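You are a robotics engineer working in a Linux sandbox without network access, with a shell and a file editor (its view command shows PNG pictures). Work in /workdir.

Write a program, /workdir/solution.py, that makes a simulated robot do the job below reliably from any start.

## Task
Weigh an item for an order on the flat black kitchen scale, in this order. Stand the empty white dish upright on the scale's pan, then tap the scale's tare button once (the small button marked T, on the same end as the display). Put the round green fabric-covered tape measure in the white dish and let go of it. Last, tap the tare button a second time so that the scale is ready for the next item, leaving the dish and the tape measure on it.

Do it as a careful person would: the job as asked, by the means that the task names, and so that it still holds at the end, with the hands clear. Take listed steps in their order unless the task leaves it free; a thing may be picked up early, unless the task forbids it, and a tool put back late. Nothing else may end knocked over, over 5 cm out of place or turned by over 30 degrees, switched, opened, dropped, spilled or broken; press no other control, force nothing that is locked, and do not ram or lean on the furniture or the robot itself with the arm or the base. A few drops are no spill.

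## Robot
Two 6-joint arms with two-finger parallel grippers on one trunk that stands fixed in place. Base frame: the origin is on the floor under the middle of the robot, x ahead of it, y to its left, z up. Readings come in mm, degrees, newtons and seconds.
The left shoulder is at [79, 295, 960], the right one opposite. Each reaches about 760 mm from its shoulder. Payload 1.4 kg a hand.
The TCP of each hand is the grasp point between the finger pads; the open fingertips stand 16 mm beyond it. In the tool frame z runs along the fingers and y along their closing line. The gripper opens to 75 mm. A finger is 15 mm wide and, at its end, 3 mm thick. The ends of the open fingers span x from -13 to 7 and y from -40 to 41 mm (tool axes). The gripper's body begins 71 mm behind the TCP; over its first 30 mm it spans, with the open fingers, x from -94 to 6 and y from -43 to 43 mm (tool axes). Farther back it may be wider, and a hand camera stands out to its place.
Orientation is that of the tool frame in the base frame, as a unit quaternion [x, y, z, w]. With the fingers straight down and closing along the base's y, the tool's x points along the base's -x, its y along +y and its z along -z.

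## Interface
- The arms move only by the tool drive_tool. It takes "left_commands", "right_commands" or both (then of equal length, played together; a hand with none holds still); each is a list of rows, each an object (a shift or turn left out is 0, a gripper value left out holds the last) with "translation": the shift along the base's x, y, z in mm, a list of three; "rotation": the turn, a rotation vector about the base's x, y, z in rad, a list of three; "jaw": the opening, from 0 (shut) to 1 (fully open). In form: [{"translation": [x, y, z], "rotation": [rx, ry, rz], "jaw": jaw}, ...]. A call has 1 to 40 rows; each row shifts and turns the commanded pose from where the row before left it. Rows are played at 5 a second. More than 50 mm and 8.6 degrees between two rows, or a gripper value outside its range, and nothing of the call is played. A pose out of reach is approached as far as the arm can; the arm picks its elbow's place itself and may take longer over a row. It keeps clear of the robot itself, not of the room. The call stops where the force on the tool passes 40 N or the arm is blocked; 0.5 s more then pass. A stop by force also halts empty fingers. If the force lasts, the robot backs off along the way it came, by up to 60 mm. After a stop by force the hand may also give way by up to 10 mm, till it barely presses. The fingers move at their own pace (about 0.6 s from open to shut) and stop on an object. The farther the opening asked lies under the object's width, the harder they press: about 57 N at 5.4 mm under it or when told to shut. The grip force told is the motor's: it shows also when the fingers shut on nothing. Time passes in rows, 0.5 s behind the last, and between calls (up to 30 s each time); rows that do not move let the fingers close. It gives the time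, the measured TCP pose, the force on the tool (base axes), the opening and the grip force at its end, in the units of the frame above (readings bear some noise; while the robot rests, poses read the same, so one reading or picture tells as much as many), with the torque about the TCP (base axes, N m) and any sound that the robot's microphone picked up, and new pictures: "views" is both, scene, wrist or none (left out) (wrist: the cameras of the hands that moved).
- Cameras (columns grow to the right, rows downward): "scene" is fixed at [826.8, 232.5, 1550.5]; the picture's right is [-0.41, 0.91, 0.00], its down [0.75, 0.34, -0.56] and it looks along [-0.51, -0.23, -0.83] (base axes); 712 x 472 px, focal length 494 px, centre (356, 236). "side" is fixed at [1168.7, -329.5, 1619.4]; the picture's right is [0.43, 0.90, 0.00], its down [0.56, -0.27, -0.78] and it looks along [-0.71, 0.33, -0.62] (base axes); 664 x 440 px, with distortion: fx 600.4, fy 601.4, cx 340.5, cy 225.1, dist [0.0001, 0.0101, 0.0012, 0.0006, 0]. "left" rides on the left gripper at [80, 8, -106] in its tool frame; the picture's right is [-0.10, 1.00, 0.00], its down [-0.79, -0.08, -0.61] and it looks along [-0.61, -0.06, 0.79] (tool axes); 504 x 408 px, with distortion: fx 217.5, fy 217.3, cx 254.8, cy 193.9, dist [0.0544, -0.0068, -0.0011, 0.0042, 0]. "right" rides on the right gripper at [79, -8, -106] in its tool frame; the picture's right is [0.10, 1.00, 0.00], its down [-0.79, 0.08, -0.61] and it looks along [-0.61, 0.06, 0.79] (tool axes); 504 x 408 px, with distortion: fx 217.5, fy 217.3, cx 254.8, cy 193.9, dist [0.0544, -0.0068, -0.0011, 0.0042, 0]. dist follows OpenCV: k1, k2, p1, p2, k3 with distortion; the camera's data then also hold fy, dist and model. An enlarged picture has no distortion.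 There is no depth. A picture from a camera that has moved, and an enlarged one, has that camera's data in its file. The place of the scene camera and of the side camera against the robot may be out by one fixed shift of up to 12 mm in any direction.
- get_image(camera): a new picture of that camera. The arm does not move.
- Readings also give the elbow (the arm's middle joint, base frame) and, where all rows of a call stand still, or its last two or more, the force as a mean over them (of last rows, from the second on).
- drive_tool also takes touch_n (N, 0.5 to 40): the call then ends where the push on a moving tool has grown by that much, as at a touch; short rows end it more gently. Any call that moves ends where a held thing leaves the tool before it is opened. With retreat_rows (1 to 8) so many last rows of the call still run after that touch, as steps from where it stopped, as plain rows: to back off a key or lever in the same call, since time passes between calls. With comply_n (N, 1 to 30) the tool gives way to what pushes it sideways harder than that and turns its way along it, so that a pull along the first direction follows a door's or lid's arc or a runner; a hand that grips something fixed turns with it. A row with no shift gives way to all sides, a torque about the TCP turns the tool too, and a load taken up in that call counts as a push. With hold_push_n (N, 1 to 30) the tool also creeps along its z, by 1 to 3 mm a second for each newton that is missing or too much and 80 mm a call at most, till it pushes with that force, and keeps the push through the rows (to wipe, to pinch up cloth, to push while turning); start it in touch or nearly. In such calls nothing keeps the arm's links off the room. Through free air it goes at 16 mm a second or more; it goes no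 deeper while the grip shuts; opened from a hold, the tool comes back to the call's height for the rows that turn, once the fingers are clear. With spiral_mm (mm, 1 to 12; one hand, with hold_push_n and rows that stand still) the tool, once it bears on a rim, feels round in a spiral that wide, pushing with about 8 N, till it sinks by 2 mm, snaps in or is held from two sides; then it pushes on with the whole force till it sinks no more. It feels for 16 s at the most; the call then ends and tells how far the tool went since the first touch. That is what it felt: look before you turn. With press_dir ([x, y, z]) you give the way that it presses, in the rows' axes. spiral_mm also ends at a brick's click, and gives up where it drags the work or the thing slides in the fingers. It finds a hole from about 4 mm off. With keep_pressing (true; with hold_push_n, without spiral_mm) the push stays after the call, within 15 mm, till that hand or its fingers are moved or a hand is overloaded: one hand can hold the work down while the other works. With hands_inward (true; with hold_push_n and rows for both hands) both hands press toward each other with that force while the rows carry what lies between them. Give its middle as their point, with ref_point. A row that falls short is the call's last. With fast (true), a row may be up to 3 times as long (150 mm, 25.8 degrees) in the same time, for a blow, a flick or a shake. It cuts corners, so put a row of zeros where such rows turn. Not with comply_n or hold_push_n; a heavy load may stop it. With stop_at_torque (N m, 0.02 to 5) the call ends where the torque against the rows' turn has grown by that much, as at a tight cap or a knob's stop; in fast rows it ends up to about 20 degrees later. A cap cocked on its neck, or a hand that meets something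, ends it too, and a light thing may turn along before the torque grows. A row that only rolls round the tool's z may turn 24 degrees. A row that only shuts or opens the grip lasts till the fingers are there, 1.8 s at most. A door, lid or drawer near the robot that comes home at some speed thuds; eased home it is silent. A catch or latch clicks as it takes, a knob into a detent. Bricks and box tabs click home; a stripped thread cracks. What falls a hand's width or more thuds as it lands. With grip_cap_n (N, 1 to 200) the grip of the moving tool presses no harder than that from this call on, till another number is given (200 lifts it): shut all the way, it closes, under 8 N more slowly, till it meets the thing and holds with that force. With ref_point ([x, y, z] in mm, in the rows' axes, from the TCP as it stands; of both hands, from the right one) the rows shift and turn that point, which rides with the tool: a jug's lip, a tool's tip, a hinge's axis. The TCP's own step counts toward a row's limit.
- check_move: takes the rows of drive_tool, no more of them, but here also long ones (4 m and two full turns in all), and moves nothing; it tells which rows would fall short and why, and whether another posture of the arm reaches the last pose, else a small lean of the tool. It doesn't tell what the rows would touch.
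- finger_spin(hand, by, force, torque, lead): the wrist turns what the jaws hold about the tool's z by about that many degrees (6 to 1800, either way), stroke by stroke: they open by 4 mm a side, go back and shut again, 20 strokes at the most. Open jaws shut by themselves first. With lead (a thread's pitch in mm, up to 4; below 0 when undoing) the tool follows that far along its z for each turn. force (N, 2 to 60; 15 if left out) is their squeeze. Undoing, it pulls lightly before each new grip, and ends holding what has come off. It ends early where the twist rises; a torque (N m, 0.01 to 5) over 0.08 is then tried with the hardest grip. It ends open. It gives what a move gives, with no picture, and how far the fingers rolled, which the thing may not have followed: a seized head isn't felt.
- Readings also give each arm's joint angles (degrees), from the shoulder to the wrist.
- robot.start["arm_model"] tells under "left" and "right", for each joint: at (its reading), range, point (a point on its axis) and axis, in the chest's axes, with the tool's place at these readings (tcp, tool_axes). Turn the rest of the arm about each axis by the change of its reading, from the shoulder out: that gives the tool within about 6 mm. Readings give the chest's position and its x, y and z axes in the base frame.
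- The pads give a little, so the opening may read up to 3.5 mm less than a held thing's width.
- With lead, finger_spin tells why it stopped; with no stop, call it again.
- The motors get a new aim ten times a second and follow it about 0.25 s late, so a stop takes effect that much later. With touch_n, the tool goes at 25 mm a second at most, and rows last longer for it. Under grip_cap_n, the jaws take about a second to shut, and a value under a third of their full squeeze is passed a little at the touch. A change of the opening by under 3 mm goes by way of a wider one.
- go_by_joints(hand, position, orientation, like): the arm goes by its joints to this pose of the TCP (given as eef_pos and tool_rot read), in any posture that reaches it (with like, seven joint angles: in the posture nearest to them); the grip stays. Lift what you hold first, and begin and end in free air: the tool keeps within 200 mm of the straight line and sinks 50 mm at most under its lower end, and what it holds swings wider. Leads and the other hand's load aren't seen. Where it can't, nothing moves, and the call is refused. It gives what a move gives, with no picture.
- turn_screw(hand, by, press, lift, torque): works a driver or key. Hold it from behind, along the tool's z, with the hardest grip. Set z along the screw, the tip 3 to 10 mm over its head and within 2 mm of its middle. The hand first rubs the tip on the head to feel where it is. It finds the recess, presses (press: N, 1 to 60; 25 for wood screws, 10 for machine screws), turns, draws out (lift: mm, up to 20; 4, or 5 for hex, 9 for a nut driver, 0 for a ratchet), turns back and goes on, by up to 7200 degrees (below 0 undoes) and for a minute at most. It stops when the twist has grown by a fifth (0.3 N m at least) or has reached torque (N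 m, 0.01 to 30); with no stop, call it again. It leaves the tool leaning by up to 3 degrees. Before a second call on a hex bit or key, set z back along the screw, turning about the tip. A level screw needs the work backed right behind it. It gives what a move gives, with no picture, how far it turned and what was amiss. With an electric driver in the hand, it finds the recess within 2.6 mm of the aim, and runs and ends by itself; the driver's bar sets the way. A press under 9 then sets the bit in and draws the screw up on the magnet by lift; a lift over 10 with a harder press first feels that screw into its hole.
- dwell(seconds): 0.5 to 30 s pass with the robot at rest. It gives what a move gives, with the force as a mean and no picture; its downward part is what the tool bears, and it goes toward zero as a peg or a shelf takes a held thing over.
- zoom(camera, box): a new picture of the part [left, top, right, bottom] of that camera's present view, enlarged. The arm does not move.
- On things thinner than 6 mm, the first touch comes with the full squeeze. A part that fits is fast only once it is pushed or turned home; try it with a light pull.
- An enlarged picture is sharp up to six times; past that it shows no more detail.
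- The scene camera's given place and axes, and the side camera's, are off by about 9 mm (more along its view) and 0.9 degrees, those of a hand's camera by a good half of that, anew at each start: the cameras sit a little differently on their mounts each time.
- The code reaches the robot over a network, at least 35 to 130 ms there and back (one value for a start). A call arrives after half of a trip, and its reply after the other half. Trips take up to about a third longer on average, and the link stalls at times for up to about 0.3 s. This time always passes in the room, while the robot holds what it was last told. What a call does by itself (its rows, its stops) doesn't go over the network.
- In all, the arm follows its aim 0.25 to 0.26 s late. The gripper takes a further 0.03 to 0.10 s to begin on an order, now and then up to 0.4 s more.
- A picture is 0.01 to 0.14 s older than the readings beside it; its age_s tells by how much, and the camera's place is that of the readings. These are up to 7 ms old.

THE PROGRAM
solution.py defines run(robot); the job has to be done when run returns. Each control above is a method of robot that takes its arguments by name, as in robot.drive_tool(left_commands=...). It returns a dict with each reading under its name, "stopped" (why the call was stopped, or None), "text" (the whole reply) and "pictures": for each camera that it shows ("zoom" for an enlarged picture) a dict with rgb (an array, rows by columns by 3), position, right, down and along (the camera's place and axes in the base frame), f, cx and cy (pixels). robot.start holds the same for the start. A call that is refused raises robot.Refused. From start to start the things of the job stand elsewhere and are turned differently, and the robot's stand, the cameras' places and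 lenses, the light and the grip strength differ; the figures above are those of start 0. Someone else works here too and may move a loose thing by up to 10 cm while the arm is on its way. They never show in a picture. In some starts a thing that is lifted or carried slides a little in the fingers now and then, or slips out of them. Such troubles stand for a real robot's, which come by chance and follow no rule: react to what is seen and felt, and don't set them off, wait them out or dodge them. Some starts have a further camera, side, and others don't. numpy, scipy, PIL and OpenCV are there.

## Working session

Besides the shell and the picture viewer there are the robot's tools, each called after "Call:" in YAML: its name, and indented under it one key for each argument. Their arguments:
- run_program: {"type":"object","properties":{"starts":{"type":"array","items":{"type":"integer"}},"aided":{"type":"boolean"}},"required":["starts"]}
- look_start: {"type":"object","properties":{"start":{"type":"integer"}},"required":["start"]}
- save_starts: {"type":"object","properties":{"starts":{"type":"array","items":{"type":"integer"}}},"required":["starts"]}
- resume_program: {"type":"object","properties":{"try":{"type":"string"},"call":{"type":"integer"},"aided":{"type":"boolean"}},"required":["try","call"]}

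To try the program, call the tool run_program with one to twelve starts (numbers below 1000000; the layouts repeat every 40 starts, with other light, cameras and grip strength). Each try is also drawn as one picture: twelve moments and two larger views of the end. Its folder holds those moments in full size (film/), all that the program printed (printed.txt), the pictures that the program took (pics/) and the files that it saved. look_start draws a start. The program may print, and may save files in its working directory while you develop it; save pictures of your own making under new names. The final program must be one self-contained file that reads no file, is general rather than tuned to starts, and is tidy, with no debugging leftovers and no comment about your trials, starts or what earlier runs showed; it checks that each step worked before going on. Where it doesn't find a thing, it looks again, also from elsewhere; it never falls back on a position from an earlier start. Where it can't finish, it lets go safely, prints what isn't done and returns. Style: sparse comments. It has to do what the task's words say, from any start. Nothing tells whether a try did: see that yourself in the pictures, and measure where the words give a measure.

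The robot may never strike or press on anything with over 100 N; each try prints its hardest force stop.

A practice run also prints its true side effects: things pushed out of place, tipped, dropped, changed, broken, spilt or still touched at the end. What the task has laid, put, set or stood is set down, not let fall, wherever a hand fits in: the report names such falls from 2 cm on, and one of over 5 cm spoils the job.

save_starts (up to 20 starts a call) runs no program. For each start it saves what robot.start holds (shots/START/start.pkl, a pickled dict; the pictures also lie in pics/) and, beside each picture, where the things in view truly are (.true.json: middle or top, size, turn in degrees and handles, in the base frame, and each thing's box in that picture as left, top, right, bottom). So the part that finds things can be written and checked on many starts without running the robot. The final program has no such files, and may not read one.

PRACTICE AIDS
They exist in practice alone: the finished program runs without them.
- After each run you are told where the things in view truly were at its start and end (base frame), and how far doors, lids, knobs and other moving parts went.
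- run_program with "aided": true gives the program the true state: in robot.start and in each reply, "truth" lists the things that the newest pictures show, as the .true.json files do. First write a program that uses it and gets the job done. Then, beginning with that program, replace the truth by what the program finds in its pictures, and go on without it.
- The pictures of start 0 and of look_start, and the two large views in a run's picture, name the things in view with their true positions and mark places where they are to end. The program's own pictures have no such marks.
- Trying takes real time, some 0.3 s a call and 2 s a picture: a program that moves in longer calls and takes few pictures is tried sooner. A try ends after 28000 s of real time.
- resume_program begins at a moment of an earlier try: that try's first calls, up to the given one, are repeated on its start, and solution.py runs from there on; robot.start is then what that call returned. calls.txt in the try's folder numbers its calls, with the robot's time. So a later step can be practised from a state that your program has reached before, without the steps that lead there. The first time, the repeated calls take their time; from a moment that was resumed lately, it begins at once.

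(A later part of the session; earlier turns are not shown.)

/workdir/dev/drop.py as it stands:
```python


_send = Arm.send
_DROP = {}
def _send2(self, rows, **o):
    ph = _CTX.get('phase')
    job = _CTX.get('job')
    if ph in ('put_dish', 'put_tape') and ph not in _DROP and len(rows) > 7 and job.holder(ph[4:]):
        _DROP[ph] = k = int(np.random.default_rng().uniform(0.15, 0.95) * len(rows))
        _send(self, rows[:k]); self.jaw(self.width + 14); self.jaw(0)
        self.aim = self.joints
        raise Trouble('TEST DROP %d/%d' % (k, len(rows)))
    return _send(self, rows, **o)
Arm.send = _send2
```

```bash
cd /workdir/dev; ls; cat build.sh; wc p*.py hook* drop.py; cat p1.py
```

```text
brief.py
build.sh
calib.py
cam.py
drop.py
ed.py
fit0.py
hook.py
kin.py
old
p1.py
p2.py
p3.py
p4.py
p5.py
show.py
show2.py
t.py
t1.py
t2.py
t3.py
tools.py
cd /workdir; cat dev/p1.py dev/p2.py dev/p3.py dev/p4.py dev/p5.py > solution.py
if [ "$1" != final ]; then cat dev/hook.py >> solution.py; fi
if [ -n "$2" ]; then cat dev/$2 >> solution.py; fi
python3 -m py_compile solution.py
  323  1802 13962 p1.py
   86   485  3751 p2.py
  188   938  8606 p3.py
  201  1136 10436 p4.py
  348  1589 15524 p5.py
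   80   617  4978 hook.py
   14    63   508 drop.py
 1240  6630 57765 total
"""Dish on the scale, tare, tape measure into the dish, tare again. Lengths are in mm."""
from collections import namedtuple
from itertools import product

import cv2
import numpy as np
from scipy.ndimage import map_coordinates
from scipy.spatial.distance import cdist
from scipy.spatial.transform import Rotation

SCALE_SIZE = (170, 220, 18)
DISPLAY_SIZE = (60.6, 24.5)
DISPLAY = np.array([0, -86.3, 0.8])
BUTTON = np.array([55, -86.3, 3.0])
BUTTON_RADIUS = 8.8
PAN = np.array([0, 18, 0.0])
DISH_RADIUS, DISH_HEIGHT, RIM_SLOPE = 41, 25, 15
FLOOR_RADIUS, FLOOR_HEIGHT = 28.1, 4
DISH_PROFILE = [(27.8, 0), (33, 4.6), (42, 23), (DISH_RADIUS, DISH_HEIGHT)]
TAPE_RADIUS, TAPE_HALF, TAB_REACH = 30, 12, 45
# Any lower in the dish, the fingers would have no room to open beside the tape measure.
RELEASE_HEIGHT = 19.5
TAPE_PROFILE = [(r, s * z) for r, z in [(30.5, 5.4), (24, 9.1), (17, 11.1), (8, 12)] for s in (-1, 1)]
LIP_RADIUS, VASE_HEIGHT = 10.3, 54.5
VASE_BELLY = [(12.2, 4), (16.4, 10), (18.4, 17), (17.6, 24), (12.8, 31)]
# The vase's outline takes in the needles that stand in it, whichever way they lean.
OBSTACLES = {"dish": DISH_PROFILE, "vase": [(18, 22), (LIP_RADIUS, VASE_HEIGHT), (31, 127)]}

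# Sections of a finger in the tool frame: z, least x, greatest x, inner y, outer y.
FINGER = np.array([[12.5, -6, 6.5, 0, 3], [-3.5, -19.5, 6.5, 0, 5.7], [-20, -33, 6.5, 0.7, 9.5],
                   [-42, -56, 6.5, 1.5, 19], [-58, -94, 6.5, 2.5, 29], [-75, -94, 6.5, 3, 33]])
HAND_CAMERA = np.array([[x, y, z] for x, z in [(86, -107), (102, -125), (80, -145)] for y in (-22, 0, 22)])
UP = np.array([0, 0, 1.0])
RANDOM = np.random.default_rng(0)


def unit(v):
    return v / np.linalg.norm(v, axis=-1, keepdims=True)


def rot(vector):
    return Rotation.from_rotvec(vector).as_matrix()


def yaw(degrees):
    return rot(UP * np.radians(degrees))


def heading(degrees):
    return yaw(degrees)[:, 0]


def bearing(v):
    return np.degrees(np.arctan2(v[1], v[0]))


def attitude(azimuth, lean, roll=0):
    """Fingers down, rolled about themselves, then swung up by lean toward azimuth."""
    return yaw(azimuth) @ rot([0, -np.radians(lean), 0]) @ yaw(roll) @ np.diag([-1.0, 1, -1])


class Pose:
    def __init__(self, p=(0, 0, 0), R=np.eye(3)):
        self.p, self.R = np.array(p, float), R

    def __call__(self, points):
        return np.asarray(points, float) @ self.R.T + self.p

    def __mul__(self, other):
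        return Pose(self(other.p), self.R @ other.R)

    def __add__(self, shift):
        return Pose(self.p + shift, self.R)

    def __sub__(self, other):
        return np.r_[self.p - other.p, Rotation.from_matrix(self.R @ other.R.T).as_rotvec()]

    def inverse(self):
        return Pose(-self.p @ self.R, self.R.T)

    def nudged(self, twist):
        return Pose(self.p + twist[:3], rot(twist[3:]) @ self.R)

    @property
    def tilt(self):
        return np.degrees(np.arccos(np.clip(self.R[2, 2], -1, 1)))


# Shapes give their visible edges, as rows of a point and a tangent, for an eye in their frame.

def ring(radius, centre, count):
    a = np.arange(count) * 2 * np.pi / count
    out = np.c_[np.cos(a), np.sin(a), 0 * a]
    return np.c_[centre + radius * out, np.cross(UP, out)]


def along(corners, count):
    corners = np.asarray(corners, float)
    sides = np.diff(corners, axis=0)
    ends = np.r_[0, np.cumsum(np.linalg.norm(sides, axis=1))]
    at = (np.arange(count) + 0.5) * ends[-1] / count
    side = np.searchsorted(ends, at) - 1
    tangents = unit(sides[side])
    return np.c_[corners[side] + (at - ends[side])[:, None] * tangents, tangents]


def rectangle(width, length, radius=0.01):
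    out = ring(1, 0, 64)[1::2, :3]
    corners = np.sign(out) * [width / 2 - radius, length / 2 - radius, 0] + radius * out
    return np.vstack([corners, corners[0]])


def lathe(profile):
    return np.vstack([ring(r, z * UP, 72)[:, :3] for r, z in profile])


def outline(body, eye, count):
    ahead = unit(body.mean(0) - eye)
    across = np.linalg.svd(ahead[None])[2][1:]
    flat = (body - eye) @ across.T / ((body - eye) @ ahead)[:, None]
    hull = cv2.convexHull(np.float32(1000 * flat), returnPoints=False)[:, 0]
    return along(body[np.r_[hull, hull[0]]], count)


def scale_edges(eye):
    plate = rectangle(*SCALE_SIZE[:2], 20.5)
    button = lathe([(BUTTON_RADIUS, -0.5), (BUTTON_RADIUS, -3)]) + BUTTON
    return np.vstack([outline(np.vstack([plate - 0.7 * UP, plate - 5 * UP]), eye, 90),
                      along(rectangle(*DISPLAY_SIZE) + DISPLAY, 44), outline(button, eye, 16)])


def dish_edges(eye):
    edges = [outline(lathe(DISH_PROFILE), eye, 72)]
    if eye[2] - DISH_HEIGHT > 0.15 * np.linalg.norm(eye):
        floor = ring(FLOOR_RADIUS, FLOOR_HEIGHT * UP, 40)
        sight = eye - floor[:, :3]
        at_rim = floor[:, :2] + sight[:, :2] * (DISH_HEIGHT - FLOOR_HEIGHT) / sight[:, 2:]
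        edges += [ring(DISH_RADIUS, DISH_HEIGHT * UP, 24), floor[np.hypot(*at_rim.T) < DISH_RADIUS - 3]]
    return np.vstack(edges)


def tape_edges(eye):
    return outline(lathe(TAPE_PROFILE), eye, 80)


def vase_edges(eye):
    return np.vstack([outline(lathe(VASE_BELLY), eye, 40), ring(LIP_RADIUS, VASE_HEIGHT * UP, 24)])


def fingertip_edges(width):
    z, low, high, inner, outer = FINGER[:3].T
    line = np.vstack([np.c_[high, outer, z][::-1], [high[0], 0, z[0]], np.c_[low, inner, z][:2]])
    return np.vstack([along((line + [0, width / 2, 0]) * [1, s, 1], 50) for s in (-1, 1)])


def block(xs, ys, zs):
    return np.array([[x, y, z] for x in xs for y in ys for z in zs], float)


def hand_parts(width):
    """Convex pieces of the fingers and of the gripper's body."""
    parts = [block((-94, 6), (-50, 50), (-64, -95))]
    for side in (-1, 1):
        cuts = [block(f[1:3], side * (width / 2 + f[3:]), f[:1]) for f in FINGER]
        parts += [np.vstack(pair) for pair in zip(cuts, cuts[1:])]
    return parts


def finger_points(width):
    z, low, high, inner, outer = FINGER.T
    return np.vstack([along(np.c_[x, side * (width / 2 + y), z], 16)[:, :3]
                      for side, x, y in product((-1, 1), (low, high), np.linspace(inner, outer, 4))])


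def blur(image, sigma):
    return cv2.GaussianBlur(image, (0, 0), sigma).reshape(image.shape)


def disc(radius):
    return cv2.getStructuringElement(cv2.MORPH_ELLIPSE, (2 * int(round(radius)) + 1,) * 2)


def shades(rgb, px_per_mm=None):
    return np.log(np.float32(rgb) + 25)


def tints(rgb, seen):
    """Lightness and colour of each pixel against those of the tablecloth."""
    layers = blur(shades(rgb), 0.8)
    light = layers.mean(2)
    layers -= np.median(layers[seen & (light >= np.median(light[seen]))], axis=0)
    return layers.mean(2), layers - layers.mean(2, keepdims=True)


def teal(rgb):
    r, g, b = np.moveaxis(blur(np.float32(rgb), 0.7) + 6, -1, 0)
    green = np.clip(((g - r) / (g + r) - 0.1) / 0.12, 0, 1)
    return green * np.clip(((b - r) / np.maximum(g - r, 1) - 0.25) / 0.15, 0, 1)


def fabric(rgb, px_per_mm):
    """The green cover as one patch, without its flowers and its pull tab."""
    mask = cv2.morphologyEx(teal(rgb), cv2.MORPH_CLOSE, disc(2 * px_per_mm))
    return 0.3 * cv2.morphologyEx(mask, cv2.MORPH_OPEN, disc(6 * px_per_mm))[..., None]


def edge_field(layers, sigma):
    """Direction of the edge at each pixel, as a complex number of twice its angle."""
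    smooth = blur(layers, sigma)
    slope = sigma * (np.gradient(smooth, axis=1) + 1j * np.gradient(smooth, axis=0))
    square = (slope ** 2).mean(2)
    parts = blur(np.float32(np.dstack([square.real, square.imag, (abs(slope) ** 2).mean(2)])), sigma)
    return (parts[..., 0] + 1j * parts[..., 1]) / (parts[..., 2] + 0.012 ** 2)


class View:
    def __init__(self, picture):
        self.rgb = np.asarray(picture["rgb"])
        self.size = np.array(self.rgb.shape[1::-1])
        axes = np.column_stack([picture[k] for k in ("right", "down", "along")])
        self.pose = Pose(picture["position"], Rotation.from_matrix(axes).as_matrix())
        self.f = np.array([picture["f"], picture.get("fy", picture["f"])], float)
        self.centre = np.array([picture["cx"], picture["cy"]]) - 0.5
        self.dist = picture.get("dist", np.zeros(5))
        self.open, self.fit = np.ones(self.rgb.shape[:2], np.uint8), None

    def pixels(self, points):
        """Pixels of points that are given in the camera's frame."""
        x, y = np.moveaxis(points[..., :2] / np.maximum(points[..., 2:], 1), -1, 0)
        k1, k2, p1, p2, k3 = self.dist
        r = np.minimum(x * x + y * y, 4)
        gain = 1 + r * (k1 + r * (k2 + r * k3)) + np.clip(2 * (p1 * y + p2 * x), -0.1, 0.1)
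        return np.stack([x * gain + p2 * r, y * gain + p1 * r], -1) * self.f + self.centre

    def cover(self, parts, margin=0.01):
        for part in parts:
            hull = cv2.convexHull(np.int32(np.clip(self.pixels(part), -9999, 9999)))
            cv2.fillConvexPoly(self.open, hull, 0)
            cv2.polylines(self.open, [hull], True, 0, 1 + int(2 * margin * self.f[0]))

    def shows(self, pixels):
        x, y = np.moveaxis(np.clip(np.rint(pixels), 0, self.size - 1).astype(int), -1, 0)
        return (self.open[y, x] > 0) & ((pixels > 2) & (pixels < self.size - 3)).all(-1)

    def sample(self, points):
        """Colours at a grid of points of the base frame, and which of them are in sight."""
        pixels = np.float32(np.clip(self.pixels(self.pose.inverse()(points)), -9999, 9999))
        rgb = cv2.remap(self.rgb, pixels, None, cv2.INTER_LINEAR, borderMode=cv2.BORDER_REPLICATE)
        return rgb, self.shows(pixels)

    def trace(self, edges, pose):
        """Pixels of a shape's edges, their normals and how they move with the shape's pose."""
        rows = edges(pose.inverse().p)
        at = self.pixels(pose(rows[:, :3]))
        tangents = unit(self.pixels(pose(rows[:, :3] + 0.01 * rows[:, 3:])) - at + 1e-12)
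        steps = np.repeat([1e-2, 1e-4], 3)
        moved = [self.pixels(pose.nudged(step)(rows[:, :3])) - at for step in np.diag(steps)]
        return at, tangents[:, ::-1] * [1, -1], np.stack(moved, -1) / steps

    def match(self, edges, paint, expected, spread):
        """Fit a shape near its expected pose in the camera's frame.

        Gives the pose, the picture's information on it and the share of edges that agree.
        """
        layers = paint(self.rgb, self.f[0] / max(expected.p[2], 60))
        fields = [(sigma, np.pad(edge_field(layers, sigma) * self.open, 1)) for sigma in (4, 2.5, 1.5, 1)]
        weight, fits = np.linalg.inv(spread), []
        for scatter, first in ((1.5, 0), (1, 1), (0.6, 2), (0.6, 0), (1, 2), (0.4, 1)):
            pose = self.hunt(edges, fields[first:], expected, spread, scatter)
            fits.append(self.refine(edges, pose, expected, weight))
            if fits[-1][2] > 0.8:
                break
        return max(fits, key=lambda fit: fit[2] - 0.004 * (fit[0] - expected) @ weight @ (fit[0] - expected))

    def hunt(self, edges, fields, expected, spread, scatter):
        """The best pose that a swarm of guesses finds, going from coarse edges to fine ones."""
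        root, weight = np.linalg.cholesky(spread), np.linalg.inv(spread)
        pose, swarm = expected, scatter * RANDOM.normal(size=(12000, 6)) @ root.T
        for sigma, field in fields:
            at, normals, motion = self.trace(edges, pose)
            wanted = (normals[:, 0] - 1j * normals[:, 1]) ** 2
            for _ in range(5):
                pixels = at + np.tensordot(swarm - (pose - expected), motion, (1, 2)) + 1.5
                x, y = np.moveaxis(np.clip(pixels, 0, self.size + 1).astype(int), -1, 0)
                score = (field[y, x] @ wanted).real / len(at) - 0.003 * (swarm @ weight * swarm).sum(1)
                best = swarm[np.argsort(-score)[:60]]
                a, b, c = best[RANDOM.integers(60, size=(3, 1000))]
                jitter = 0.01 * sigma * RANDOM.normal(size=a.shape) @ root.T
                swarm = np.vstack([best, a + RANDOM.random((1000, 1)) ** 2 * (b - c + 3 * jitter)])
            pose = expected.nudged(swarm[0])
        return pose

    def refine(self, edges, pose, expected, weight):
        smooth = blur(np.float32(self.rgb) + 25, 0.8)
        for reach in (4, 3, 2.5, 2.5):
            at, normals, motion = self.trace(edges, pose)
            seen = self.shows(at)
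            offset, sharp = nearest_edges(smooth, at, normals, reach)
            rows, step = np.einsum("ni,nij->nj", normals, motion), np.zeros(6)
            for _ in range(4):
                trust = (seen & sharp) / (1 + (2 * (offset - rows @ step) / reach) ** 2) ** 2 / 2
                information = rows.T @ (rows * trust[:, None])
                step = np.linalg.solve(information + weight,
                                       rows.T @ (trust * offset) - weight @ (pose - expected))
            pose = pose.nudged(step)
        agree = seen & sharp & (abs(offset - rows @ step) < 1.5)
        return pose, information, agree.sum() / max(seen.sum(), 0.5 * len(seen))


def nearest_edges(layers, at, normals, reach):
    """How far along each normal the strongest edge lies, and whether it is a clear one."""
    across = np.arange(-reach - 1, reach + 1.01, 0.25)
    tangents = normals[:, ::-1] * [1, -1]
    grid = (at[:, None, None] + across[:, None, None] * normals[:, None, None]
            + np.arange(-4, 5, 2)[:, None] * tangents[:, None, None])
    values = np.stack([map_coordinates(layer, [grid[..., 1], grid[..., 0]], order=1, mode="nearest")
                       for layer in np.moveaxis(layers, -1, 0)], -1)
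    rise = (values[:, 8:] - values[:, :-8]) / values.mean((1, 2), keepdims=True)
    strength = np.sqrt((rise.mean(2) ** 2).mean(-1))
    peak, index = strength.argmax(1), np.arange(len(at))
    noise = rise.std(2).mean(-1)[index, peak]
    sharp = (strength[index, peak] > 0.015 + 1.5 * noise) & (peak > 0) & (peak < strength.shape[1] - 1)
    return across[4:-4][peak], sharp
```

```bash
cd /workdir/dev; cat p2.py p3.py
```

```text
def floor_grid(centre, half, step):
    x, y = (np.arange(-h, h + step / 2, step) for h in half)
    return np.stack(np.broadcast_arrays(x, y[:, None], 0.0), -1) + centre


def correlate(image, kernel):
    return cv2.filter2D(np.float32(image), -1, np.float32(kernel), borderType=cv2.BORDER_CONSTANT)


def mean_within(image, radius):
    return correlate(image, disc(radius) / disc(radius).sum())


def edge_votes(field, rows, step):
    spots = np.rint(rows[:, :2] / step).astype(int)
    half = abs(spots).max()
    kernel = np.zeros((2 * half + 1,) * 2, complex)
    np.add.at(kernel, tuple((spots + half).T[::-1]), (rows[:, 4] - 1j * rows[:, 3]) ** 2 / len(rows))
    return correlate(field.real, kernel.real) + correlate(field.imag, kernel.imag)


def scale_map(rgb, seen, step):
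    field = edge_field(shades(rgb), 1.2) * seen
    rows, turns = scale_edges(1000 * UP), np.arange(0, 360, 4)
    votes = np.array([edge_votes(field, (rows.reshape(-1, 3) @ yaw(t).T).reshape(-1, 6), step)
                      for t in turns])
    return votes.max(0), turns[votes.argmax(0)]


def dish_map(rgb, seen, step):
    votes = edge_votes(edge_field(blur(shades(rgb), 0.8), 0.7) * seen, ring(DISH_RADIUS + 1, 0, 60), step)
    light, tint = tints(rgb, seen)
    inside = 0.8 * DISH_RADIUS / step
    level, colour = mean_within(light, inside), mean_within(np.linalg.norm(tint, axis=2), inside)
    uneven = np.sqrt(abs(mean_within(light ** 2, inside) - level ** 2))
    return votes - 1.5 * colour - uneven + np.minimum(level + 0.5, 0), 0 * votes


def tape_map(rgb, seen, step):
    green = teal(rgb) * seen
    core, wide = mean_within(green, TAPE_RADIUS / step), mean_within(green, 2 * TAPE_RADIUS / step)
    return 1.5 * core - 2 * wide, 0 * core


def vase_map(rgb, seen, step):
    r, g, b = np.moveaxis(tints(rgb, seen)[1], -1, 0)
    blue = np.clip(np.minimum(b - g, 2 * (g - r)) / 0.15, 0, 1) * seen
    hole, lip, wide = (mean_within(blue, share * LIP_RADIUS / step) for share in (0.4, 1, 2))
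    votes = edge_votes(edge_field(shades(rgb), 0.7) * seen, ring(LIP_RADIUS - 1, 0, 30), step)
    return np.maximum(votes, 0) * np.clip(5 * (lip - wide - hole / 2), 0, 1), 0 * votes


Kind = namedtuple("Kind", "edges paint map height step")
KINDS = {"scale": Kind(scale_edges, shades, scale_map, SCALE_SIZE[2], 3),
         "dish": Kind(dish_edges, shades, dish_map, DISH_HEIGHT + 5, 3),
         "tape": Kind(tape_edges, fabric, tape_map, 2 * TAPE_HALF + 4, 3),
         "vase": Kind(vase_edges, shades, vase_map, VASE_HEIGHT, 1.2)}


def candidates(view, kind, table):
    """Likely places of a thing, with their scores, from a plan of the work area."""
    grid = floor_grid([480, 50, table + kind.height], (400, 500), kind.step)
    rgb, seen = view.sample(grid)
    if seen.mean() < 0.01:
        return []
    score, turns = kind.map(rgb, seen, kind.step)
    found, least = [], max(0.12, 0.6 * score.max())
    while len(found) < 3 and score.max() > least:
        best = np.unravel_index(score.argmax(), score.shape)
        found.append((score[best], Pose(grid[best], yaw(turns[best]))))
        score[np.linalg.norm(grid - grid[best], axis=2) < 40] = 0
    return found


def dish_contents(view):
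    """What the dish that was fitted in the view holds; None if it is only something of a like shape."""
    rgb, _ = view.sample((view.pose * view.fit)(floor_grid(DISH_HEIGHT * UP, (20, 20), 1)))
    if (teal(rgb)[4:-4, 4:-4] > 0.5).mean() > 0.6:
        return "tape"
    layers = blur(shades(rgb), 0.7)
    tint = layers - layers.mean(2, keepdims=True)
    usual = np.median(tint, (0, 1))
    plain = np.percentile(np.linalg.norm(tint - usual, axis=2), 90) < 0.13 and np.linalg.norm(usual) < 0.32
    return "nothing" if plain else None


class Belief:
    """Kalman filter over the errors of joints and cameras and the places of things."""

    def __init__(self):
        self.slots, self.mean, self.spread = {}, np.zeros(0), np.zeros((0, 0))

    def __getitem__(self, name):
        return self.mean[self.slots[name]]

    def reset(self, name, sigma):
        if name not in self.slots:
            self.slots[name] = np.arange(6) + len(self.mean)
            self.mean, self.spread = np.pad(self.mean, (0, 6)), np.pad(self.spread, (0, 6))
        slot = self.slots[name]
        self.mean[slot] = self.spread[slot] = self.spread[:, slot] = 0
        self.loosen(name, sigma)

    def loosen(self, name, sigma):
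        self.spread[self.slots[name], self.slots[name]] += np.square(sigma)

    def expect(self, measure):
        """The pose that measure gives now, its spread and how it depends on the state."""
        pose, mean, slopes = measure(), self.mean, []
        for step in 1e-5 * np.eye(len(mean)):
            self.mean = mean + step
            slopes.append((measure() - pose) / 1e-5)
        self.mean, slopes = mean, np.transpose(slopes)
        return pose, slopes @ self.spread @ slopes.T + np.diag(sigmas(0.5, 0.3) ** 2), slopes

    def learn(self, slopes, spread, change, information):
        gain = self.spread @ slopes.T @ np.linalg.inv(spread)
        left = np.linalg.inv(np.linalg.inv(spread) + information)
        self.mean = self.mean + gain @ change
        self.spread = self.spread - gain @ (spread - left) @ gain.T
        self.spread = (self.spread + self.spread.T) / 2


def sigmas(mm, degrees):
    return np.r_[np.broadcast_to(mm, 3), np.radians(np.broadcast_to(degrees, 3))]


class Trouble(Exception):
    """A step did not work out."""


class Arm:
    # How far each joint trails its command through friction, and how far off its reading may be.
    TRAIL = np.radians([0.22, 0.7, 0.35, 0.3, 0.25, 0.3])
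    OFFSET = np.radians([0.8, 0.8, 0.8, 2, 2, 2.5])

    def __init__(self, robot, name, belief):
        self.robot, self.name, self.belief = robot, name, belief
        model = robot.start["arm_model"][name]
        chest = Pose(robot.start["chest position"], np.transpose(robot.start["chest axes"]))
        self.used = np.linalg.norm(model["axis"], axis=1) > 0.5
        self.home = np.radians(model["at"])[self.used]
        self.limits = np.radians(model["range"])[self.used].T
        self.points = chest(model["point"])[self.used]
        self.axes = unit(np.array(model["axis"])[self.used] @ chest.R.T)
        axes = Rotation.from_matrix(np.transpose(model["tool_axes"])).as_matrix()
        self.tool = chest * Pose(model["tcp"], axes)
        self.read(robot.start)
        self.aim, self.clicks = self.joints, 0
        belief.reset(name + " joints", self.OFFSET)

    def read(self, reply):
        joints = np.radians(reply[self.name + "_joint angles"])[self.used]
        pose, slopes = self.forward(joints)
        self.joints = joints + np.linalg.pinv(slopes[:3]) @ (reply[self.name + "_eef_pos"] - pose.p)
        self.width = reply[self.name + "_width"]

    def forward(self, joints):
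        link, points, axes = Pose(), [], []
        for point, axis, turn in zip(self.points, self.axes, rot(self.axes * (joints - self.home)[:, None])):
            points.append(link(point))
            axes.append(link.R @ axis)
            link = link * Pose(point - turn @ point, turn)
        pose = link * self.tool
        return pose, np.vstack([np.cross(axes, pose.p - points).T, np.transpose(axes)])

    @property
    def posture(self):
        return self.joints + self.belief[self.name + " joints"]

    @property
    def pose(self):
        return self.forward(self.posture)[0]

    def facing(self, point):
        return bearing(point - self.points[0])

    def distance(self, point):
        return np.linalg.norm((point - self.points[0])[:2])

    def solve(self, pose, joints=None):
        joints = self.home if joints is None else joints
        scale = np.repeat([1, 200], 3)
        for _ in range(30):
            now, slopes = self.forward(joints)
            error, slopes = scale * (pose - now), scale[:, None] * slopes
            if np.linalg.norm(error) < 0.1:
                return joints
            step = np.linalg.solve(slopes.T @ slopes + 10 * np.eye(6), slopes.T @ error)
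            joints = np.clip(joints + step / max(1, 2 * abs(step).max()), *self.limits + [[0.04], [-0.04]])
        return None

    def can(self, poses):
        """Whether the arm gets through the poses with joints to spare and clear of the robot."""
        aims, joints = [self.aim], None
        for pose in poses:
            joints = self.solve(pose, joints)
            if joints is None or abs(joints - self.limits).min() < 0.15 or joints[2] < 0.5:
                return False
            aims += list(np.linspace(aims[-1], joints - self.belief[self.name + " joints"], 5)[1:])
        rows = self.rows(aims[1:], 100)
        nearer = rows[:4] + [{"translation": [-15, 0, 0]}] + rows[4:]
        return not any("short by" in self.robot.check_move(**{self.name + "_commands": trial})["text"]
                       for trial in (nearer, rows))

    def move(self, *poses, pace=25, straight=True):
        """Go through the poses, by straight lines or else by the joints."""
        postures, start = [self.posture], self.pose
        for pose in poses:
            way = pose - start
            count = 1 + int(max(np.linalg.norm(way[:3]) / 30, np.linalg.norm(way[3:]) / 0.2)) * straight
            for k in range(count):
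                postures.append(self.solve(start.nudged(way * (k + 1) / count), postures[-1]))
                if postures[-1] is None:
                    raise Trouble(f"a pose is out of the {self.name} arm's reach")
            start = pose
        self.play(self.aims(postures[1:], pace))
        # The command itself cannot be read: where a long move ends tells how far off its record is.
        self.aim = self.aim + 0.5 * (abs(self.posture - postures[0]) > 0.02) * (self.posture - postures[-1])

    def aims(self, postures, pace):
        """Commands that run ahead of each joint by what friction holds it back."""
        joints, aims = self.joints, []
        lead = np.clip(self.aim - joints, -2.5 * self.TRAIL, 2.5 * self.TRAIL)
        for posture in postures:
            goal = posture - self.belief[self.name + " joints"]
            way = self.forward(goal)[0] - self.forward(joints)[0]
            count = 1 + int(max(np.linalg.norm(way[:3]) / pace, abs(goal - joints).max() / 0.11))
            step = (goal - joints) / count
            for _ in range(count):
                behind = lead * np.sign(step) < self.TRAIL
                share = np.minimum(abs(step) / np.where(behind, 0.7 * self.TRAIL, 0.1), 1)
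                lead = lead + share * (np.sign(step) * self.TRAIL - lead)
                joints = joints + step
                aims.append(np.clip(joints + lead, *self.limits + [[0.02], [-0.02]]))
        return aims

    def rows(self, aims, stride=1):
        poses, rows = [self.forward(aim)[0] for aim in [self.aim, *aims]], []
        for before, after in zip(poses, poses[1:]):
            way = after - before
            count = 1 + int(max(np.linalg.norm(way[:3]) / 48, np.linalg.norm(way[3:]) / 0.145) / stride)
            rows += [{"translation": (way[:3] / count).tolist(), "rotation": (way[3:] / count).tolist()}] * count
        return rows

    def play(self, aims):
        rows, before = self.rows(aims), self.joints
        self.aim = aims[-1]
        try:
            for first in range(0, len(rows), 40):
                self.send(rows[first:first + 40])
        finally:
            moved = abs(self.joints - before)
            self.belief.loosen(self.name + " joints",
                               self.OFFSET * (0.15 * np.tanh(moved / 0.03) + 0.3 * np.tanh(moved.sum())))

    def send(self, rows, **options):
        reply = self.robot.drive_tool(**{self.name + "_commands": rows}, **options)
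        self.read(reply)
        self.clicks += "click" in str(reply.get("heard"))
        if reply["stopped"] or "short by" in reply["text"]:
            self.aim = self.joints
            raise Trouble(f"the {self.name} arm was stopped: {reply['stopped'] or 'out of reach'}")

    def settle(self, pose, within, tries=4):
        for _ in range(tries):
            if np.linalg.norm(pose.p - self.pose.p) < within:
                break
            self.move(pose, pace=10)

    def jaw(self, width, **options):
        self.send([{"jaw": float(np.clip(width / 75, 0, 1))}], **options)
```

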